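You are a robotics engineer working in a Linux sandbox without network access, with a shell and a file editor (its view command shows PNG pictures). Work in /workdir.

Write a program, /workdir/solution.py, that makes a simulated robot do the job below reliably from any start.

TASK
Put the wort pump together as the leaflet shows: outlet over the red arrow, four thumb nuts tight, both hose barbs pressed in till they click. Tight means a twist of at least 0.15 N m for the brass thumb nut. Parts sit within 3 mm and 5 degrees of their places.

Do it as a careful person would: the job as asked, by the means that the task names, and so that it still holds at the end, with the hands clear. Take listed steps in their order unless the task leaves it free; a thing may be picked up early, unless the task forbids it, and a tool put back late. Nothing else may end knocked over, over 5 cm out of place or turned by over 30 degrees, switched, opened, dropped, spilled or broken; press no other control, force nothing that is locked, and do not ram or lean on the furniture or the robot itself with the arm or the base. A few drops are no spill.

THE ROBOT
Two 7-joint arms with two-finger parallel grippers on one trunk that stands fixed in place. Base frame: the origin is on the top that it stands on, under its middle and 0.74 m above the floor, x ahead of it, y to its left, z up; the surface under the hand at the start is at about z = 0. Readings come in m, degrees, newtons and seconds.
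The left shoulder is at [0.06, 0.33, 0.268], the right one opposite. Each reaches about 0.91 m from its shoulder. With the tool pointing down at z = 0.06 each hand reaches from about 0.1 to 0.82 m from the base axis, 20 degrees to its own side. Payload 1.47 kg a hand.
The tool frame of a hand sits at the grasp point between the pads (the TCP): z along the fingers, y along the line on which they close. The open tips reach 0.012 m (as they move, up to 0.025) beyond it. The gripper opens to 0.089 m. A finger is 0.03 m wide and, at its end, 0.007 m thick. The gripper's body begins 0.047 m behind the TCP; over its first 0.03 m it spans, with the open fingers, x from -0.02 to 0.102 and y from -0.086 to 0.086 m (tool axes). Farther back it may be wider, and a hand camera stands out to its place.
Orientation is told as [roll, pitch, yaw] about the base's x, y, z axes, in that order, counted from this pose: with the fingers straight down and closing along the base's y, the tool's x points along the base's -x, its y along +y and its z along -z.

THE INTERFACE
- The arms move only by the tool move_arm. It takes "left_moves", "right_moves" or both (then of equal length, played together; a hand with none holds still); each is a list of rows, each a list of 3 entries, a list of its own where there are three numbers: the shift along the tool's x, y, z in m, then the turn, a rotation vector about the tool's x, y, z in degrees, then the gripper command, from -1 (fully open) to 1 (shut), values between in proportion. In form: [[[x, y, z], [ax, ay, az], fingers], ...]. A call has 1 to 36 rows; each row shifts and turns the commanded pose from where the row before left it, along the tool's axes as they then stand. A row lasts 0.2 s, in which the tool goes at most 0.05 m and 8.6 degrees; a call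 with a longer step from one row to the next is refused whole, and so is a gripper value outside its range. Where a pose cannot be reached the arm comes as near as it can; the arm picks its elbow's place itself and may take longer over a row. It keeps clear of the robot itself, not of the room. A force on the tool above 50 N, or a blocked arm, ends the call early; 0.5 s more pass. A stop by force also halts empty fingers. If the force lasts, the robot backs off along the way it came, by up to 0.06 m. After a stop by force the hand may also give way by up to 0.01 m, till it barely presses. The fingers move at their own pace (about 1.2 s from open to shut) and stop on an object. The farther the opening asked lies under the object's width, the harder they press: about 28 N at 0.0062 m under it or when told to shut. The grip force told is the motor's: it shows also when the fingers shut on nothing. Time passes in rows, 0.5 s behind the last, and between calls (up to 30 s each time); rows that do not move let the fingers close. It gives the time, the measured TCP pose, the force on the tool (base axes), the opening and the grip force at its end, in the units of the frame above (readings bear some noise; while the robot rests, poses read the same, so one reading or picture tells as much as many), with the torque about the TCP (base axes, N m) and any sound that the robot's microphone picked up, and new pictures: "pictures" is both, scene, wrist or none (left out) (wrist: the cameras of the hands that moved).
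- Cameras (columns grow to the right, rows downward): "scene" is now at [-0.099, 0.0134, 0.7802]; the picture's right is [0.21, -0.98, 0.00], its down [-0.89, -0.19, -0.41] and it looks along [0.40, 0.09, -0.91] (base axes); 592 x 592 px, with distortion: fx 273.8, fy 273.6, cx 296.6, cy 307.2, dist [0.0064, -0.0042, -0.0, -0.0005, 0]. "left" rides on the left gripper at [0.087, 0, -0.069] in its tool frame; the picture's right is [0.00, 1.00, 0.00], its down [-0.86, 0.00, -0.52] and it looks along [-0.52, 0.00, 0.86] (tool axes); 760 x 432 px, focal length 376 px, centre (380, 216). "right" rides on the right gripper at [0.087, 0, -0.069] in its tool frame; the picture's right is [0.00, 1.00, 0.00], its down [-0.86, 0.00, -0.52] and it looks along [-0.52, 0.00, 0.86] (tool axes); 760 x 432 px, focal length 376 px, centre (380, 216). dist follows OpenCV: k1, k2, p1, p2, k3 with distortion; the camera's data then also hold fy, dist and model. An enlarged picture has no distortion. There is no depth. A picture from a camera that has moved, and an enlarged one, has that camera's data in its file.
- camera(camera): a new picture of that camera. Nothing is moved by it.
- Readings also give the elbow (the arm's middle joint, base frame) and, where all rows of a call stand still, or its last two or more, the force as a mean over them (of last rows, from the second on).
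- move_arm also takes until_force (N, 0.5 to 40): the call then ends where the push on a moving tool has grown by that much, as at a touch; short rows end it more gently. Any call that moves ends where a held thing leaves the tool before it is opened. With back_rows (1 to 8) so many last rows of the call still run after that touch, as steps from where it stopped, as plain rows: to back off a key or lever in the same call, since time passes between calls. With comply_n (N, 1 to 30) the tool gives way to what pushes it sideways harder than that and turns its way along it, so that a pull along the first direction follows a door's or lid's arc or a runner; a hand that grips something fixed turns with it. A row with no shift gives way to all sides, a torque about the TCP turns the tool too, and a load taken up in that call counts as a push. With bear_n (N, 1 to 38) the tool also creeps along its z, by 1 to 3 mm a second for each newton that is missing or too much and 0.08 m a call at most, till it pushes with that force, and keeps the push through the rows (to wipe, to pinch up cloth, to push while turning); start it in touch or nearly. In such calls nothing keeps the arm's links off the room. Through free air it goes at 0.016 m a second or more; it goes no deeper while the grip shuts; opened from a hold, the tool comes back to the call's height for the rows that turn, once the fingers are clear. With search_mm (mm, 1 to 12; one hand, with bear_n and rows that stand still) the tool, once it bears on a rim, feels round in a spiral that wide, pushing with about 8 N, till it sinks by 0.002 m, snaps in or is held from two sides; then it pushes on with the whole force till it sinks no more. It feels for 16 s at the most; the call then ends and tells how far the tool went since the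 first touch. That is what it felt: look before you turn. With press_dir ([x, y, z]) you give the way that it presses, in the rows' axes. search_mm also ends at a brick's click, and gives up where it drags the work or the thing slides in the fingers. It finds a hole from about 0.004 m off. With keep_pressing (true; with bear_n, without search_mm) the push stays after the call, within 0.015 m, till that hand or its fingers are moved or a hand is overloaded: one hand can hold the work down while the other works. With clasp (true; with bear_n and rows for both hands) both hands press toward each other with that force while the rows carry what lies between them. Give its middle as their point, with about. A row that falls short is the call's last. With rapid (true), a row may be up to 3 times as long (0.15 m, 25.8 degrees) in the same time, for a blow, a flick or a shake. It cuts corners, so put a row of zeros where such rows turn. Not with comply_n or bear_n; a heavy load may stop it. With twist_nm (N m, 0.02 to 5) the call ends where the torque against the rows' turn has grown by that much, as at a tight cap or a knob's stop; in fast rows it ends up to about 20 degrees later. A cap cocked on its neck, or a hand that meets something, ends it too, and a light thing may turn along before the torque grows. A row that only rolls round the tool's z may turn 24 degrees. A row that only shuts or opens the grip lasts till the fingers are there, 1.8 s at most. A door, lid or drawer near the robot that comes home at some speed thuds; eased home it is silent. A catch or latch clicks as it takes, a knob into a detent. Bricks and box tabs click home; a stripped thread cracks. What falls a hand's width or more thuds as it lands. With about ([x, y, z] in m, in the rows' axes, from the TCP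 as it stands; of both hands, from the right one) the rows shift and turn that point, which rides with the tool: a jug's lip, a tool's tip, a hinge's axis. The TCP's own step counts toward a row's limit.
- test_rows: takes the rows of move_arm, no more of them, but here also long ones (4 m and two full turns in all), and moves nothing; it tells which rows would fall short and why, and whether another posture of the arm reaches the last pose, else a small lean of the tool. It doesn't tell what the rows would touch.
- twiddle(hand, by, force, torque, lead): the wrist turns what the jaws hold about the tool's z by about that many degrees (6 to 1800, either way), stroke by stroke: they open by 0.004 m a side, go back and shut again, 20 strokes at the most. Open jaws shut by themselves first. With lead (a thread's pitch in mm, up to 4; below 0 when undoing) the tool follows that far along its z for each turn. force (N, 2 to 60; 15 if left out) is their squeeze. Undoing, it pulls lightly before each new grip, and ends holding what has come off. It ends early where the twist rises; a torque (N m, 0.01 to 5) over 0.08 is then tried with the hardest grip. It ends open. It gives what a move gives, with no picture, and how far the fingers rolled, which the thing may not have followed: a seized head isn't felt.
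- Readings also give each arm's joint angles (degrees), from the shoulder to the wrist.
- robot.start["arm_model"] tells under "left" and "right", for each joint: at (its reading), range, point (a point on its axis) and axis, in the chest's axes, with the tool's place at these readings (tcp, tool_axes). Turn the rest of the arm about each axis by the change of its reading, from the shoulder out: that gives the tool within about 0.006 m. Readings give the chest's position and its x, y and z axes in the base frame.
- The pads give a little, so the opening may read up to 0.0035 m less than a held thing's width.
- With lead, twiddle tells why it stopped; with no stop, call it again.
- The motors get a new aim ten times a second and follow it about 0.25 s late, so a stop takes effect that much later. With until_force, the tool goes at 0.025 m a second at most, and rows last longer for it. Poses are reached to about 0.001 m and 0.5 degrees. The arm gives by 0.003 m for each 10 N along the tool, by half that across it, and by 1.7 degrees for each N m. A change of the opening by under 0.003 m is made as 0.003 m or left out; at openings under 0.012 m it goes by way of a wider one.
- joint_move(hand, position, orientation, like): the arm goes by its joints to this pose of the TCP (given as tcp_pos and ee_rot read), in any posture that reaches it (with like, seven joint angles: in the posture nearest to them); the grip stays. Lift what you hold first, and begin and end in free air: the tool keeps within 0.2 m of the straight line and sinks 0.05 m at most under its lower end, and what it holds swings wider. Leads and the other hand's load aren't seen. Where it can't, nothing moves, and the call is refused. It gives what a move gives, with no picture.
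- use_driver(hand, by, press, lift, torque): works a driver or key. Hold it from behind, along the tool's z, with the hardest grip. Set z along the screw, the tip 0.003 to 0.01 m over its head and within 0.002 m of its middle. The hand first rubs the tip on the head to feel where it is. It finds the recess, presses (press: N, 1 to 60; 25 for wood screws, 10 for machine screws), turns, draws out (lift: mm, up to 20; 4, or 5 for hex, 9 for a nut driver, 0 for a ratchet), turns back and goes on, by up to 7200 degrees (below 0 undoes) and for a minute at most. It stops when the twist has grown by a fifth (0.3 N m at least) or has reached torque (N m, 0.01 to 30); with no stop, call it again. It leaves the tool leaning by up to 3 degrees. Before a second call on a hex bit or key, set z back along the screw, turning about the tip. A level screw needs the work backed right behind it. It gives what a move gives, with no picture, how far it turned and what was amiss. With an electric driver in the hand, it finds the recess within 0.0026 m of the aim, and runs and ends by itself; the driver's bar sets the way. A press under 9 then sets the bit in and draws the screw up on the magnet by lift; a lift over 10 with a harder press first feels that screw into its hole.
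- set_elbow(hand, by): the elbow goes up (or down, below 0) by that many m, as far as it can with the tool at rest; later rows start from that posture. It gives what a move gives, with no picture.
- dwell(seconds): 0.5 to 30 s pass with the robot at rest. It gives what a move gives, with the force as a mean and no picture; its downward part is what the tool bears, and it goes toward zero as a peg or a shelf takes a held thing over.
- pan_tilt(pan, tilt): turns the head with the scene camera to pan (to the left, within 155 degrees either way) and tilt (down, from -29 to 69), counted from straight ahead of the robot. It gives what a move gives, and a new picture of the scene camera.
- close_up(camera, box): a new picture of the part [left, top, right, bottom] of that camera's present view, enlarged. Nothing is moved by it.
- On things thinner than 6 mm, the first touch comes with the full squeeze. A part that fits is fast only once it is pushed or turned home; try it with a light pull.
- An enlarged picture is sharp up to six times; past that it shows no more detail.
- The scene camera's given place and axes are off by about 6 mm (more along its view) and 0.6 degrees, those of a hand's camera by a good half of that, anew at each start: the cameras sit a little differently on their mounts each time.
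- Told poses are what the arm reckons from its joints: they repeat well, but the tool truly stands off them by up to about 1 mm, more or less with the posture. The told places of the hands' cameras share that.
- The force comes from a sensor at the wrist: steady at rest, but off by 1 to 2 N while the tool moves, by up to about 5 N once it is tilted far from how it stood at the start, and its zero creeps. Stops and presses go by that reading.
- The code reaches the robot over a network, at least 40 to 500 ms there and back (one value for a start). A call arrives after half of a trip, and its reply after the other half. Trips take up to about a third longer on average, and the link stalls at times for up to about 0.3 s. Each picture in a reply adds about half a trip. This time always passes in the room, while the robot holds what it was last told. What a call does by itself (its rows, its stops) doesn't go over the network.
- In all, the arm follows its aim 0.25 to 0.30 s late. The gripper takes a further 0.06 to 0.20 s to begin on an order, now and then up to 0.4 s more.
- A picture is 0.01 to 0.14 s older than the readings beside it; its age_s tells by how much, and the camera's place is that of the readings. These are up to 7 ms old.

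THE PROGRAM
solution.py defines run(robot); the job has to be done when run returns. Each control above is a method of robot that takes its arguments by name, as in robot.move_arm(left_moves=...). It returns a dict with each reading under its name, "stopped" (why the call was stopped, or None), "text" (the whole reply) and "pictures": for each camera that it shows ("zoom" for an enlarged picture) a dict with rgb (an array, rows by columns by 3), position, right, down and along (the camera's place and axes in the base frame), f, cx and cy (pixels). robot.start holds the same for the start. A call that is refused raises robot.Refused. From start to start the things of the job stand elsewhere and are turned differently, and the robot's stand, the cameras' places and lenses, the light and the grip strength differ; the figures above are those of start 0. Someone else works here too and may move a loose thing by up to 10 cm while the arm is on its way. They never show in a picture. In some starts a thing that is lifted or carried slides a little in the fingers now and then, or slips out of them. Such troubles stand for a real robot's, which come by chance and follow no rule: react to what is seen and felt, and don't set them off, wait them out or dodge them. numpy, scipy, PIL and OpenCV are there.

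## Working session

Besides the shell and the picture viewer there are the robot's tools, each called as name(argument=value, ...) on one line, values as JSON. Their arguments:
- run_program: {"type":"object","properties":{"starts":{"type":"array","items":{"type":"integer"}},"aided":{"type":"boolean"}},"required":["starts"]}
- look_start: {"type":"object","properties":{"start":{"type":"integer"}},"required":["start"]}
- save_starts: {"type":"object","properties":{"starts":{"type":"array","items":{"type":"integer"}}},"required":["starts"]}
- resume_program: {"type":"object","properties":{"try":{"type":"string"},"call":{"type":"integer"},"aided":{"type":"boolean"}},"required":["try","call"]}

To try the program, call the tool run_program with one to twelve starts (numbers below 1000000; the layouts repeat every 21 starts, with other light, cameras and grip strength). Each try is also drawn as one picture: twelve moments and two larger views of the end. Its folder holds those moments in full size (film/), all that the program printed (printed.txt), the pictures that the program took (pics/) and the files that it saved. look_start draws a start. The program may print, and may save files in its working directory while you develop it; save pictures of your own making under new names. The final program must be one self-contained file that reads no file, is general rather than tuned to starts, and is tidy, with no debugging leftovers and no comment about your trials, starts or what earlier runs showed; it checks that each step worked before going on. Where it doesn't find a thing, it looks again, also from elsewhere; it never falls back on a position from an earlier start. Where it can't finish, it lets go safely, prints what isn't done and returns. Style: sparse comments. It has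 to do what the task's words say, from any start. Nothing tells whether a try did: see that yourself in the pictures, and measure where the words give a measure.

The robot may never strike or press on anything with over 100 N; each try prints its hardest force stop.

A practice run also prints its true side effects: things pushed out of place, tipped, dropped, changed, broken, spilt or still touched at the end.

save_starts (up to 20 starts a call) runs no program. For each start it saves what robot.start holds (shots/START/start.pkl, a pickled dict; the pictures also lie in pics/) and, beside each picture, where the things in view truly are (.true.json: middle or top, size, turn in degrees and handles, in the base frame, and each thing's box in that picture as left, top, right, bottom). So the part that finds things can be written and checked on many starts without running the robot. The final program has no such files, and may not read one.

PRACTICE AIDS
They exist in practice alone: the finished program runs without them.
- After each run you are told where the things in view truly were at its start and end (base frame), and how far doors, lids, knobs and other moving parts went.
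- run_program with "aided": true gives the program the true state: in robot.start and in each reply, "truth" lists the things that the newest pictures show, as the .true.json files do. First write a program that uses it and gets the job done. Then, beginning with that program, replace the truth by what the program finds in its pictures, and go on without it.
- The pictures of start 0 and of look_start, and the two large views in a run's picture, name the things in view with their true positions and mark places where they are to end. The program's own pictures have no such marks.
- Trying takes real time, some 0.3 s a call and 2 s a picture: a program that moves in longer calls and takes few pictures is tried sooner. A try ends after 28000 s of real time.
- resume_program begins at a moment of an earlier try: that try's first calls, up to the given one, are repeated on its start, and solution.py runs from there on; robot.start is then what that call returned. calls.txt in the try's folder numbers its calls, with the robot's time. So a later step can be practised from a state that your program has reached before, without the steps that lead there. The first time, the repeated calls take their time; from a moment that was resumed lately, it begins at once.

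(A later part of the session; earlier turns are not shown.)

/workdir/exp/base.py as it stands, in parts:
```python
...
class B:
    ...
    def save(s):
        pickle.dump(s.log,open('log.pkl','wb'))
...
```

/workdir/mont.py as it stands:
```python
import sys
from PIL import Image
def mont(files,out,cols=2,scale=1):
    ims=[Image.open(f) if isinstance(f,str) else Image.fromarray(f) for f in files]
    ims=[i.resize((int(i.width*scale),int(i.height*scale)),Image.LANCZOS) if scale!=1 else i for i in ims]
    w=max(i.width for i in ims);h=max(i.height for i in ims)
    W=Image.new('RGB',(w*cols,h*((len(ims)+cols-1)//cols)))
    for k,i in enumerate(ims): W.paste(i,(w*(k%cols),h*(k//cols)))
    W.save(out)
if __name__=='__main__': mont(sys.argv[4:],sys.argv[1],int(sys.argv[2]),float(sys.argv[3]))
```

View /workdir/pics/a.png

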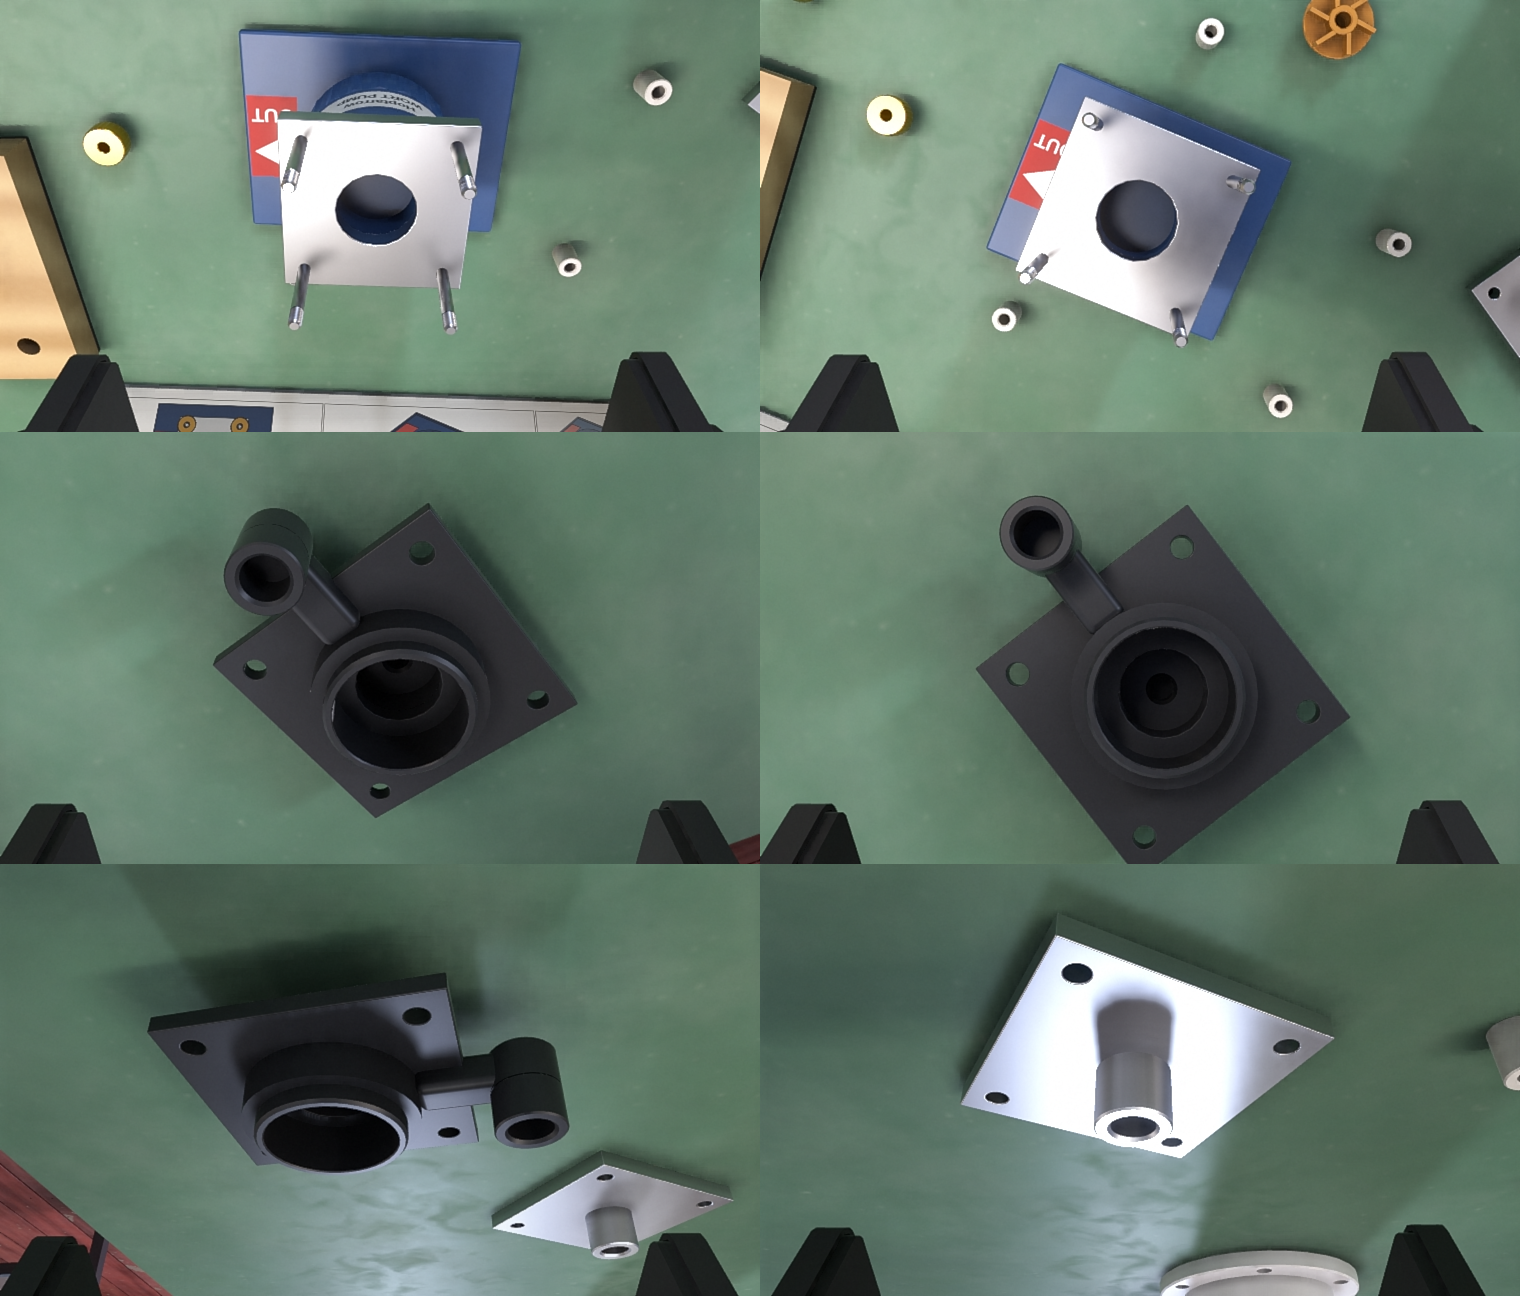

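View /workdir/pics/b.png

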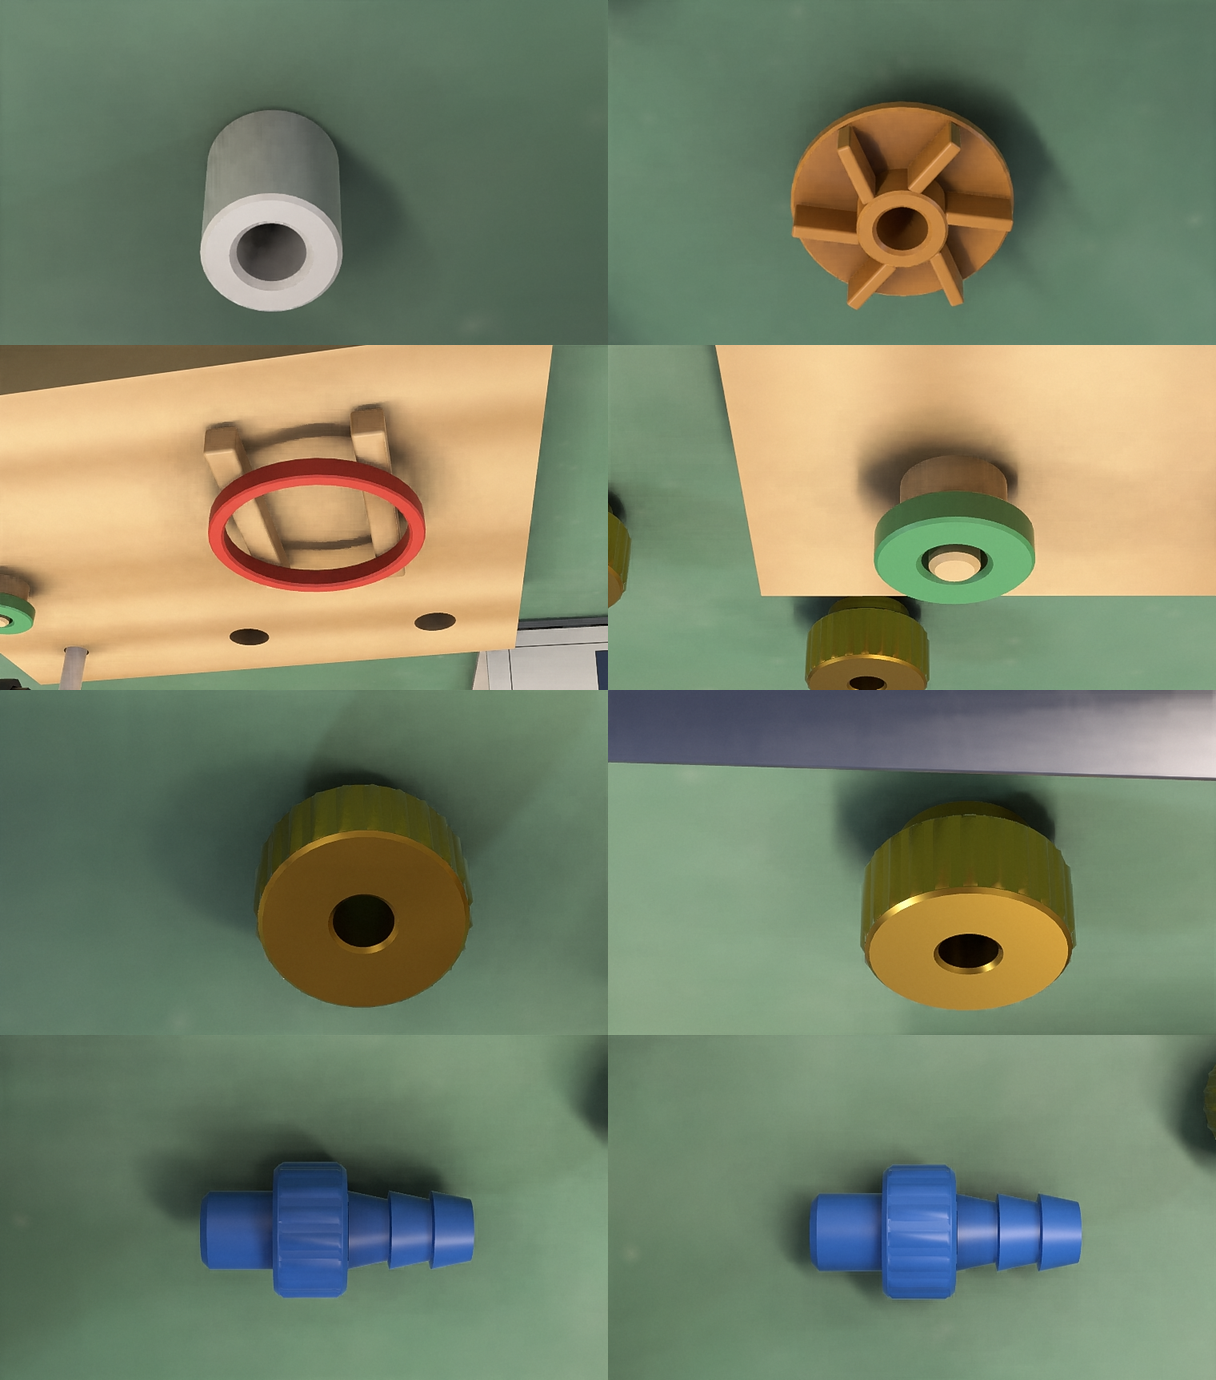

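```bash
cd /workdir; cat > exp/meas.py <<'E'
import numpy as np, cv2, pickle, sys
from scipy.optimize import least_squares
from scipy.spatial.transform import Rotation as Rot
sys.path.insert(0,'/workdir')
from mont import mont
class V:
    def __init__(s,p):
        s.rgb=p['rgb']; s.p0=np.array(p['position']); s.A0=np.stack([p['right'],p['down'],p['along']],1); s.f=p['f']; s.c=np.array([p['cx'],p['cy']])-0.5
        s.I=cv2.GaussianBlur(np.log(s.rgb.astype(np.float32)+25),(0,0),0.8); s.set(np.zeros(6))
    def set(s,d,off=0):
        s.p=s.p0+s.A0@d[:3]*1e-3+off; s.A=s.A0@Rot.from_rotvec(np.radians(d[3:])).as_matrix()
    def proj(s,X):
        q=(X-s.p)@s.A; return s.c+s.f*q[...,:2]/q[...,2:]
    def hit(s,uv,z):
        d=s.A@np.r_[(np.array(uv)-s.c)/s.f,1]; return s.p+d*(z-s.p[2])/d[2]
    def search(s,uv,n,r):
        t=np.arange(-r-1,r+1.01,0.5); P=(uv[:,None]+t[None,:,None]*n[:,None]).astype(np.float32)
        S=cv2.remap(s.I,P[...,0],P[...,1],cv2.INTER_CUBIC,borderMode=cv2.BORDER_REPLICATE)
        G=np.linalg.norm(S[:,2:]-S[:,:-2],axis=2); t=t[1:-1]
        pk=(G[:,1:-1]>=G[:,2:])&(G[:,1:-1]>=G[:,:-2])
        k=np.argmax(pk*G[:,1:-1]*np.exp(-(t[1:-1]/r)**2),1)+1; i=np.arange(len(k))
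        a,b,c=G[i,k-1],G[i,k],G[i,k+1]
        d=t[k]+0.25*np.clip((a-c)/(a-2*b+c-1e-9),-2,2)
        w=np.clip((b-0.015)/0.06,0,1)*pk.any(1)*(uv>3).all(1)*(uv<np.array(s.rgb.shape[1::-1])-4).all(1)
        return uv+d[:,None]*n,w
def circ(r,z,x=0,y=0,n=40,a0=0,a1=360):
    a=np.radians(a0+(a1-a0)*(np.arange(n)+.5)/n); return np.c_[x+r*np.cos(a),y+r*np.sin(a),np.full(n,z)],np.c_[-np.sin(a),np.cos(a),0*a]
def seg(p,q,n=20):
    p,q=np.array(p,float),np.array(q,float); t=np.linspace(.06,.94,n)[:,None]; return p+t*(q-p),np.tile((q-p)/np.linalg.norm(q-p),(n,1))
def rect(x0,x1,y0,y1,z,n=20):
    c=[(x0,y0,z),(x1,y0,z),(x1,y1,z),(x0,y1,z)]; return cat([seg(c[i],c[(i+1)%4],n) for i in range(4)])
def cat(L): return np.concatenate([l[0] for l in L]),np.concatenate([l[1] for l in L])
def limb(r,z0,z1,x,y,eye,n=8):
    d=eye[:2]-[x,y]; D=np.linalg.norm(d); a=np.arctan2(d[1],d[0]); b=np.arccos(min(r/D,1))
    return cat([seg((x+r*np.cos(a+s*b),y+r*np.sin(a+s*b),z0),(x+r*np.cos(a+s*b),y+r*np.sin(a+s*b),z1),n) for s in(1,-1)])
def near(r,z,eye,x=0,y=0,w=70,n=20,far=False):
    a=np.degrees(np.arctan2(eye[1]-y,eye[0]-x))+180*far; return circ(r,z,x,y,n,a-w,a+w)
def fit(views,model,P,free,radii,cal=None,freecal=False,offs=True,out=None):
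    names=list(free); nv=len(views)
    x=np.r_[[P[k] for k in names],np.zeros(6) if cal is None else cal,np.zeros(3*nv)]; x0=x.copy()
    def world(x,i):
        Q=dict(P); Q.update(zip(names,x)); v=views[i]
        v.set(x[len(names):len(names)+6],x[len(names)+6+3*i:][:3]*1e-3)
        R=Rot.from_euler('z',Q.get('yaw',0),degrees=True).as_matrix(); o=np.array([Q['x'],Q['y'],0])
        X,T=model(Q,R.T@(v.p*1e3-o)); return (X@R.T+o)*1e-3,T@R.T
    for r in radii:
        obs=[]
        for i,v in enumerate(views):
            X,T=world(x,i); uv=v.proj(X); t=v.proj(X+T*1e-5)-uv; t/=np.linalg.norm(t,axis=1)[:,None]; n=t[:,::-1]*[1,-1]
            obs.append((*v.search(uv,n,r),n))
        def res(x):
            o=[]
            for i,v in enumerate(views):
                e=((v.proj(world(x,i)[0])-obs[i][0])*obs[i][2]).sum(1); sc=max(r/4,.5)
                o.append(obs[i][1]*np.sign(e)*sc*np.sqrt(np.log1p((e/sc)**2)))
            o.append((x-x0)[len(names):len(names)+6]*(0.1 if freecal else 1e3)); o.append(x[len(names)+6:]*(offs if offs else 1e3))
            return np.concatenate(o)
        s=least_squares(res,x,max_nfev=8); x=s.x
    P.update(zip(names,x))
    print({k:round(float(P[k]),2) for k in names},'rms',round(np.sqrt(np.mean(s.fun**2)),3))
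    if freecal: print('cal',x[len(names):len(names)+6].round(2))
    print('offs',x[len(names)+6:].round(2).reshape(-1,3).tolist())
    if out:
        ims=[]
        for i,v in enumerate(views):
            im=(255*(v.rgb/255)**0.7).astype(np.uint8)
            for u in v.proj(world(x,i)[0]): cv2.circle(im,(int(u[0]*16),int(u[1]*16)),12,(255,0,255),-1,cv2.LINE_AA,4)
            ims.append(im)
        mont(ims[:4],out,2,0.8)
    return x[len(names):len(names)+6]
def tri(vs,uvs):
    A=np.zeros((3,3));b=np.zeros(3)
    for v,u in zip(vs,uvs):
        d=v.A@np.r_[(np.array(u)-v.c)/v.f,1]; d/=np.linalg.norm(d); M=np.eye(3)-np.outer(d,d); A+=M; b+=M@v.p
    return np.linalg.solve(A,b)*1e3
E
cat > exp/m1.py <<'E'
from meas import *
L=pickle.load(open('/workdir/runs/005_start14/log.pkl','rb'))
vs=[V(l['pic']) for l in L]
print(L[0]['box'],{k:v for k,v in L[0]['pic'].items() if k!='rgb'})
for a,b in (((279,112),(326,97)),((481,121),(499,170)),((459,288),(427,333)),((286,283),(257,269)),((289,184),(330,120)),((468,192),(488,187)),((450,328),(421,341)),((295,324),(266,277)),((241,30),(300,65)),((520,43),(530,161))):
    print(tri(vs[:2],(a,b)).round(1))
for a,b in (((430,71),(427,74)),((213,231),(216,236)),((576,271),(589,285)),((422,120),(422,114)),((255,237),(258,241)),((538,267),(548,279)),((263,144),(276,102)),((400,279),(402,257))):
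    print(tri(vs[5:7],(a,b)).round(1))
E
cd exp; python3 m1.py
```

```text
[np.float64(142.5), np.float64(81.0), np.float64(617.5), np.float64(351.0)] {'position': array([0.2104, 0.1161, 0.3306]), 'right': array([1.4e-03, 1.0e+00, 6.0e-04]), 'down': array([ 0.856 , -0.0016,  0.517 ]), 'along': array([ 5.17e-01, -2.00e-04, -8.56e-01]), 'f': 601.9, 'cx': 380.8, 'cy': 216.0, 'age_s': 0.095}
[308.2  72.5  80.8]
[312.2 161.2  81.7]
[394.9 155.2  94.7]
[394.4  69.9  91. ]
[318.4  82.3 128.6]
[321.7 150.3 129.3]
[389.5 147.3 130. ]
[385.9  79.6 131.2]
[291.9  42.7   3.7]
[298.  191.4   7.2]
[444.6 462.5  23.3]
[532.  473.9  27.7]
[433.7 549.4  28.1]
[453.3 473.4  27.8]
[520.7 482.3  29. ]
[444.4 540.8  28.6]
[491.6 450.   47.4]
[481.7 509.1  47.5]
```

```bash
cd /workdir/exp; cat > m2.py <<'E'
from meas import *
L=pickle.load(open('/workdir/runs/005_start14/log.pkl','rb'))
vs=[V(l['pic']) for l in L]
def motor(Q,e):
    a=Q['a'];s=Q['s']
    E=[rect(-a,a,-a,a,Q['zp']),circ(Q['rh'],Q['zp'])]
    if Q['st']:
      for i in(-1,1):
        for j in(-1,1):
            E+=[limb(Q['rs'],Q['zp']+5,Q['zp']+28,i*s,j*s,e),near(Q['rt'],Q['zs'],e,i*s,j*s,60,8,True)]
    return cat(E)
P=dict(x=353,y=116,yaw=-93,a=44,zp=86,rh=18,s=34,rs=3,zs=130,rt=2.2,st=0)
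cal=fit(vs[:5],motor,P,['x','y','yaw','a','zp','rh'],[25,15,8,4,2],freecal=True,offs=2)
P['st']=1
cal=fit(vs[:5],motor,P,['x','y','yaw','a','zp','rh','s','rs','zs','rt'],[5,3,2,2],cal=cal,freecal=True,offs=2,out='../pics/a.png')
cal=fit(vs[:5],motor,P,['x','y','yaw','a','zp','rh','s','rs','zs','rt'],[2,2],cal=cal,freecal=True,offs=0)
np.save('call.npy',cal)
def base(Q,e): return rect(Q['x0'],Q['x1'],-Q['b'],Q['b'],Q['zb'],30)
P.update(x0=-75,x1=75,b=60,zb=6)
fit(vs[:5],base,P,['x0','x1','b','zb'],[8,4,2],cal=cal,offs=0)
def hous(Q,e):
    a=Q['a'];s=Q['s']
    E=[rect(-a,a,-a,a,Q['zp']),circ(Q['ri'],Q['zt']),circ(Q['ro'],Q['zt']-.5),circ(Q['rb'],Q['zb'],Q['xb']),circ(Q['rb2'],Q['zb']-.5,Q['xb'])]
    E+=[circ(Q['rh'],Q['zp'],i*s,j*s,12) for i in(-1,1) for j in(-1,1)]
    E+=[near(Q['r3'],Q['z3'],e,w=100),near(Q['r3'],Q['zp'],e,w=60)]
    return cat(E)
P=dict(x=483,y=510,yaw=-83,a=44,s=34,zp=28,ri=21.5,ro=24,zt=50,rb=7,rb2=11,xb=62,zb=48,rh=3.7,r3=29,z3=42)
fit(vs[5:10],hous,P,['x','y','yaw','zp'],[20,10,5],cal=cal,offs=2)
fit(vs[5:10],hous,P,list(P),[6,4,3,2],cal=cal,offs=2,out='../pics/b.png')
E
python3 m2.py
```

```text
{'x': 349.79, 'y': 116.36, 'yaw': -91.77, 'a': 43.76, 'zp': 88.74, 'rh': 18.7} rms 0.278
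cal [ 1.   -3.29  0.5   0.03  0.27 -0.65]
offs [[0.04, 0.1, 0.16], [0.01, 0.06, 0.17], [0.05, -0.16, 0.04], [0.04, 0.0, -0.15], [-0.14, -0.0, -0.21]]
{'x': 349.77, 'y': 116.34, 'yaw': -92.53, 'a': 43.73, 'zp': 88.42, 'rh': 18.69, 's': 33.88, 'rs': 2.84, 'zs': 131.13, 'rt': 1.91} rms 0.31
cal [ 1.74 -3.61  0.97 -0.01  0.12  0.06]
offs [[-0.03, 0.09, 0.17], [-0.01, 0.12, 0.17], [0.11, -0.14, -0.09], [0.13, 0.01, 0.02], [-0.2, -0.07, -0.27]]
{'x': 349.68, 'y': 116.34, 'yaw': -92.37, 'a': 43.17, 'zp': 88.53, 'rh': 18.46, 's': 33.44, 'rs': 2.82, 'zs': 130.73, 'rt': 1.9} rms 0.335
cal [ 1.4  -3.33  4.31  0.05  0.19 -0.1 ]
offs [[0.0, 0.0, 0.0], [-0.0, 0.0, 0.0], [0.0, -0.0, -0.0], [0.0, 0.0, 0.0], [-0.0, -0.0, 0.0]]
{'x0': -73.33, 'x1': 72.53, 'b': 58.56, 'zb': 10.47} rms 0.292
offs [[0.0, 0.0, 0.0], [-0.0, -0.0, 0.0], [-0.0, 0.0, -0.0], [-0.0, 0.0, 0.0], [0.0, -0.0, -0.0]]
{'x': 477.71, 'y': 510.25, 'yaw': -82.25, 'zp': 29.25} rms 1.218
offs [[-2.39, -0.86, 4.63], [-1.37, 0.53, 5.28], [0.27, -1.31, 4.94], [1.27, 0.69, 4.45], [2.22, 0.95, 3.32]]
{'x': 478.89, 'y': 509.0, 'yaw': -82.24, 'a': 42.99, 's': 33.3, 'zp': 28.28, 'ri': 20.57, 'ro': 22.68, 'zt': 49.39, 'rb': 6.7, 'rb2': 10.83, 'xb': 60.7, 'zb': 49.3, 'rh': 3.72, 'r3': 28.25, 'z3': 40.02} rms 0.371
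offs [[-0.09, 0.12, -0.01], [-0.08, -0.3, 0.29], [0.14, 0.0, -0.04], [0.11, -0.05, -0.27], [-0.08, 0.22, 0.04]]
```

View /workdir/pics/b.png

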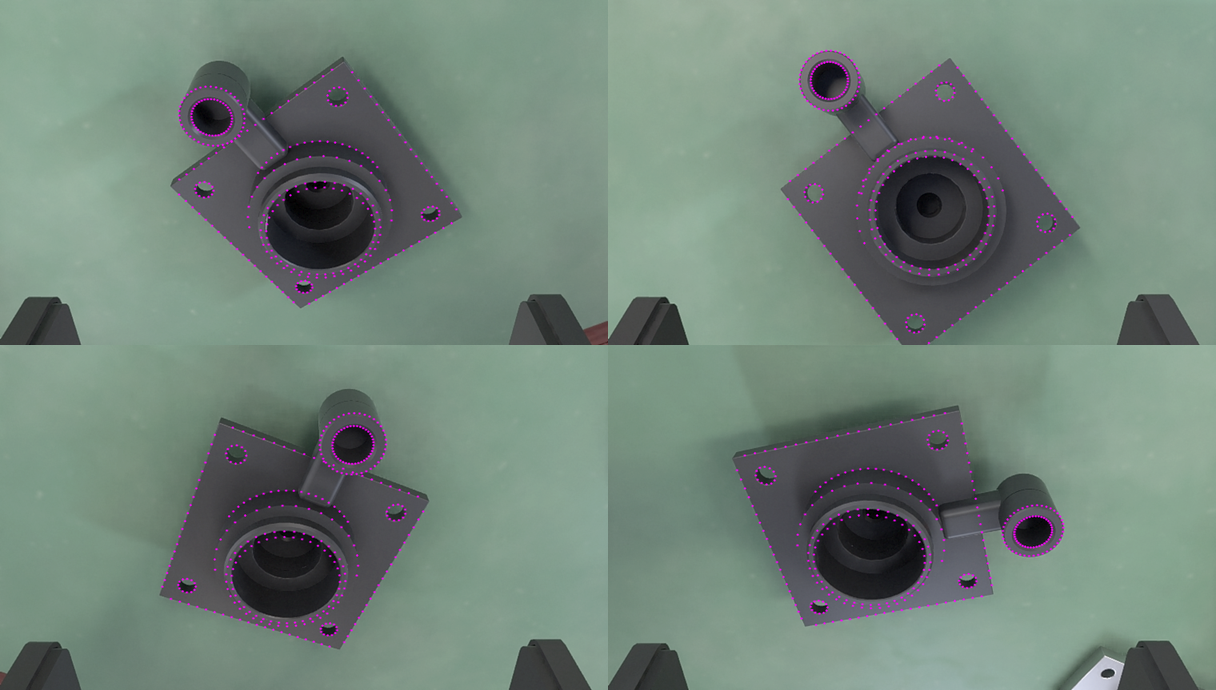

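```bash
cd /workdir/exp; cat > m2.py <<'E'
from meas import *
L=pickle.load(open('/workdir/runs/005_start14/log.pkl','rb'))
vs=[V(l['pic']) for l in L]
def box(a,z0,z1,e):
    E=[rect(-a,a,-a,a,z1)]
    for k in(0,1):
        for s in(1,-1):
            if e[k]*s>a+25:
                p=np.zeros(3);q=np.zeros(3);p[k]=q[k]=s*a;p[1-k]=-a;q[1-k]=a;p[2]=q[2]=z0
                E.append(seg(p,q))
            else: E.append(seg((1e4,0,0),(1e4,1,0)))
    return E
def motor(Q,e):
    a=Q['a'];s=Q['s']
    E=box(a,Q['zq'],Q['zp'],e)+[circ(Q['rh'],Q['zp'])]
    for i in(-1,1):
        for j in(-1,1):
            E+=[limb(Q['rs'],Q['zp']+5,Q['zp']+28,i*s,j*s,e),near(Q['rt'],Q['zs'],e,i*s,j*s,60,8,True)]
    return cat(E)
P=dict(x=349.8,y=116.3,yaw=-92.5,a=44,zp=88,zq=80,rh=18.8,s=34,rs=3,zs=130.5,rt=2)
cal=fit(vs[:5],motor,P,['x','y','yaw','zp','zq','rh','rs','zs','rt'],[3,2,2],cal=np.array([1.7,-3.6,0,0,.1,0]),freecal=True,offs=3)
np.save('call.npy',cal)
def base(Q,e): return rect(Q['x0'],Q['x1'],-Q['b'],Q['b'],Q['zb'],30)
P.update(x0=-75,x1=75,b=60,zb=8)
fit(vs[:5],base,P,['x0','x1','b','zb'],[4,2],cal=cal,offs=0)
def hous(Q,e):
    a=Q['a'];s=Q['s']
    E=box(a,Q['zq'],Q['zp'],e)+[circ(Q['ri'],Q['zt']),near(Q['ro'],Q['zt'],e,w=60),circ(Q['rb'],Q['zb'],Q['xb']),circ(Q['rb2'],Q['zb']-.5,Q['xb'])]
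    E+=[near(Q['rh'],Q['zp'],e,i*s,j*s,90,8,True) for i in(-1,1) for j in(-1,1)]
    E+=[near(Q['r3'],Q['z3'],e,w=100),near(Q['r3'],Q['zp'],e,w=60),near(Q['r4'],Q['z4'],e,w=50,far=True)]
    return cat(E)
P=dict(x=478.9,y=509,yaw=-82.2,a=44,s=34,zp=26,zq=21,ri=21.5,ro=24,zt=44,rb=7,rb2=11,xb=62,zb=48,rh=3.7,r3=29,z3=38,r4=15,z4=26)
fit(vs[5:10],hous,P,['x','y','yaw','zp','zb','zt'],[8,5],cal=cal,offs=2)
fit(vs[5:10],hous,P,[k for k in P if k not in('a',)],[6,4,3,2],cal=cal,offs=2,out='../pics/b.png')
def cov(Q,e):
    a=Q['a'];s=Q['s']
    E=box(a,Q['zq'],Q['zp'],e)+[circ(Q['rb'],Q['zb']),circ(Q['rb2'],Q['zb']-.5),limb(Q['rb2'],10,25,0,0,e)]
    E+=[near(Q['rh'],Q['zp'],e,i*s,j*s,90,8,True) for i in(-1,1) for j in(-1,1)]
    return cat(E)
P=dict(x=316,y=386,yaw=-33,a=44,s=34,zp=6,zq=0,rb=7,rb2=11,zb=28,rh=3.7)
fit(vs[10:14],cov,P,['x','y','yaw'],[8,5],cal=cal,offs=2)
fit(vs[10:14],cov,P,[k for k in P if k not in('a',)],[6,4,3,2],cal=cal,offs=2)
def sl(Q,e): return cat([near(Q['r'],Q['z']-.5,e,far=True,w=80),near(Q['r'],0.5,e),limb(Q['r'],2,16,0,0,e),circ(Q['ri'],Q['z']),circ(Q['ri2'],Q['z2'])])
P=dict(x=434,y=239,r=7,z=18,ri=4.2,ri2=3.4,z2=17)
fit(vs[14:16],sl,P,['x','y'],[25,15,8],cal=cal,offs=2)
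fit(vs[14:16],sl,P,list(P),[4,3,2],cal=cal,offs=2)
def imp(Q,e): return cat([near(Q['r'],Q['z0'],e),near(Q['r'],Q['z1'],e,far=True),circ(Q['rh'],Q['zh']),circ(Q['ri'],Q['zh']),circ(Q['ri2'],Q['zh']-.8)]+[seg(np.r_[Rot.from_euler('z',60*k,degrees=True).apply([9,s*Q['t'],Q['zv']])],Rot.from_euler('z',60*k,degrees=True).apply([19,s*Q['t'],Q['zv']]),5) for k in range(6) for s in(1,-1)])
P=dict(x=212,y=188,yaw=-38,r=20,z0=11,z1=13,rh=7.5,zh=23,ri=5.2,ri2=4.4,t=1.3,zv=22)
fit(vs[16:19],imp,P,['x','y','yaw'],[15,8],cal=cal,offs=2)
fit(vs[16:19],imp,P,list(P),[6,4,3,2],cal=cal,offs=2,out='../pics/a.png')
E
python3 m2.py | grep -v offs
```

```text
{'x': 349.77, 'y': 116.33, 'yaw': -92.53, 'zp': 88.43, 'zq': 79.11, 'rh': 18.79, 'rs': 2.86, 'zs': 131.43, 'rt': 1.94} rms 0.279
cal [ 1.75 -3.37 -0.55  0.04  0.11  0.05]
{'x0': -74.61, 'x1': 73.84, 'b': 59.68, 'zb': 9.07} rms 0.293
{'x': 478.8, 'y': 509.41, 'yaw': -82.43, 'zp': 26.71, 'zb': 48.3, 'zt': 44.43} rms 0.703
{'x': 478.85, 'y': 509.41, 'yaw': -82.43, 's': 34.05, 'zp': 28.19, 'zq': 22.67, 'ri': 21.41, 'ro': 24.85, 'zt': 46.07, 'rb': 6.85, 'rb2': 11.09, 'xb': 62.11, 'zb': 49.75, 'rh': 3.83, 'r3': 28.91, 'z3': 40.21, 'r4': 14.57, 'z4': 27.99} rms 0.32
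{'x': 315.95, 'y': 385.74, 'yaw': -32.66} rms 1.029
{'x': 316.22, 'y': 385.76, 'yaw': -32.65, 's': 34.0, 'zp': 8.32, 'zq': 0.9, 'rb': 6.93, 'rb2': 11.94, 'zb': 27.47, 'rh': 3.75} rms 0.281
{'x': 434.4, 'y': 238.02} rms 1.301
{'x': 434.16, 'y': 238.39, 'r': 6.79, 'z': 18.73, 'ri': 3.92, 'ri2': 3.42, 'z2': 17.99} rms 0.341
{'x': 211.85, 'y': 188.85, 'yaw': -35.2} rms 1.767
{'x': 211.86, 'y': 188.27, 'yaw': -37.71, 'r': 20.0, 'z0': 12.99, 'z1': 15.15, 'rh': 8.03, 'zh': 23.01, 'ri': 4.5, 'ri2': 4.55, 't': 1.92, 'zv': 22.89} rms 0.319
```

View /workdir/pics/b.png

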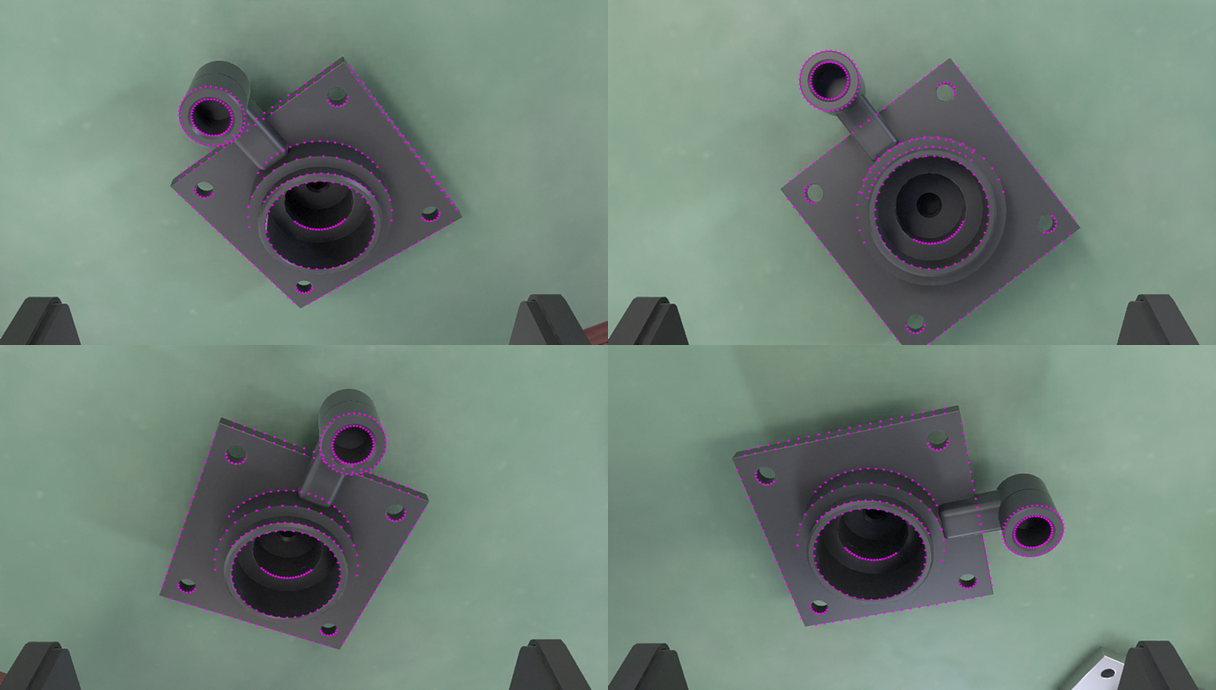

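View /workdir/pics/a.png

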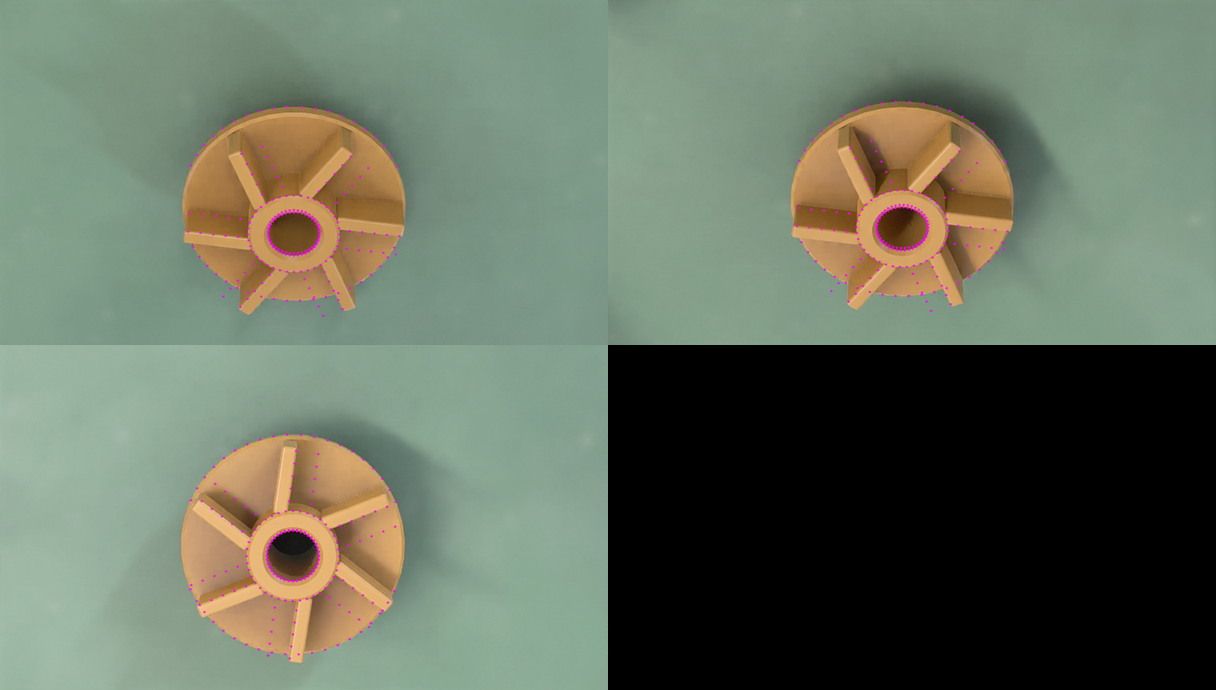

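```bash
cd /workdir/exp; cat > m3.py <<'E'
from meas import *
L=pickle.load(open('/workdir/runs/005_start14/log.pkl','rb'))
vs=[V(l['pic']) for l in L]
cal=np.load('call.npy')
def h2(Q,e): return cat([near(Q['r'],Q['z'],e,w=80,far=True),circ(Q['rh'],Q['zh'])])
P=dict(x=478.85,y=509.41,r=14.5,z=28,rh=4.8,zh=10)
fit([vs[6]],h2,P,['rh','zh'],[8,5,3,2],cal=cal,offs=0)
def seal(Q,e): return cat([near(Q['r'],Q['z']-.5,e,far=True,w=80),near(Q['r'],Q['z0'],e),near(Q['ri'],Q['z'],e),near(Q['ri'],Q['z0'],e,far=True,w=60)])
P=dict(x=404,y=-148,r=29,ri=25,z=42,z0=36.5)
cal=fit(vs[19:23],seal,P,['x','y'],[25,15,8,4],freecal=True,offs=2)
cal=fit(vs[19:23],seal,P,['x','y','ri','z','z0'],[4,3,2],cal=cal,freecal=True,offs=2)
def wash(Q,e): return cat([near(Q['r'],Q['z']-.5,e,far=True,w=80),near(Q['r'],Q['z0'],e),near(Q['ri'],Q['z'],e,w=90)])
P=dict(x=380,y=-258,r=11,ri=5,z=41,z0=36.5)
fit(vs[23:26],wash,P,['x','y'],[25,15,8,4],cal=cal,offs=2)
fit(vs[23:26],wash,P,list(P),[4,3,2],cal=cal,offs=2)
def nut(Q,e): return cat([near(Q['r'],Q['z']-.7,e,far=True,w=80),near(Q['r'],Q['z0'],e,w=30),circ(Q['ri'],Q['z']),circ(Q['r2'],Q['z']),limb(Q['rk'],8,14,0,0,e)])
P=dict(x=349,y=-38,r=11,ri=3.6,z=16,z0=5,r2=10.3,rk=11.3)
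fit(vs[31:34],nut,P,['x','y'],[25,15,8,4],cal=cal,offs=2)
fit(vs[31:34],nut,P,list(P),[4,3,2],cal=cal,offs=2)
v=vs[35]; v.set(cal)
print('barb',[np.round(v.hit(np.array(u)/0.8,0.011)*1e3,1).tolist() for u in ((202,197),(277,197),(346,197),(388,197),(431,197),(473,197),(230,159),(230,236),(310,130),(310,263),(390,159),(390,236),(470,168),(470,226))])
ims=[]
for i in (29,30):
    v=vs[i];v.set(cal)
    g=np.mgrid[0:500,0:600].astype(float)
    X=np.stack([0.565-g[0]*5e-4,-0.05-g[1]*5e-4,0*g[0]+0.028],-1); uv=v.proj(X).astype(np.float32)
    ims.append(cv2.remap(v.rgb,uv[...,0],uv[...,1],cv2.INTER_LINEAR))
mont(ims,'../pics/a.png',2,1)
import json
ims=[]
for n in range(20):
    s=pickle.load(open(f'../shots/{n}/start.pkl','rb')); v=V(s['pictures']['scene'])
    g=np.mgrid[0:300,0:360].astype(float)
    X=np.stack([1.0-g[0]*5e-3,0.9-g[1]*5e-3,0*g[0]],-1); uv=v.proj(X).astype(np.float32)
    ims.append(cv2.remap(v.rgb,uv[...,0],uv[...,1],cv2.INTER_LINEAR))
mont(ims,'../pics/b.png',5,1)
E
python3 m3.py | grep -v offs
```

```text
{'rh': 5.4, 'zh': 17.5} rms 0.362
{'x': 404.61, 'y': -148.36} rms 0.977
cal [ 0.28  6.16 -6.61  1.91 -0.38  0.17]
{'x': 404.85, 'y': -148.36, 'ri': 25.34, 'z': 42.3, 'z0': 36.38} rms 0.384
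cal [-0.25  6.08 -7.08  1.87 -0.22  0.14]
{'x': 380.38, 'y': -256.96} rms 0.702
{'x': 380.46, 'y': -256.97, 'r': 10.81, 'ri': 5.12, 'z': 41.54, 'z0': 35.85} rms 0.286
{'x': 348.73, 'y': -35.42} rms 0.54
{'x': 348.77, 'y': -35.39, 'r': 11.05, 'ri': 3.84, 'z': 16.22, 'z0': 4.65, 'r2': 10.31, 'rk': 11.23} rms 0.226
barb [[222.0, -76.9, 11.0], [231.2, -85.9, 11.0], [239.8, -94.2, 11.0], [245.0, -99.2, 11.0], [250.3, -104.4, 11.0], [255.5, -109.4, 11.0], [230.0, -75.6, 11.0], [220.7, -85.1, 11.0], [243.4, -81.6, 11.0], [227.4, -98.1, 11.0], [249.8, -94.7, 11.0], [240.5, -104.3, 11.0], [258.6, -105.5, 11.0], [251.6, -112.7, 11.0]]
```

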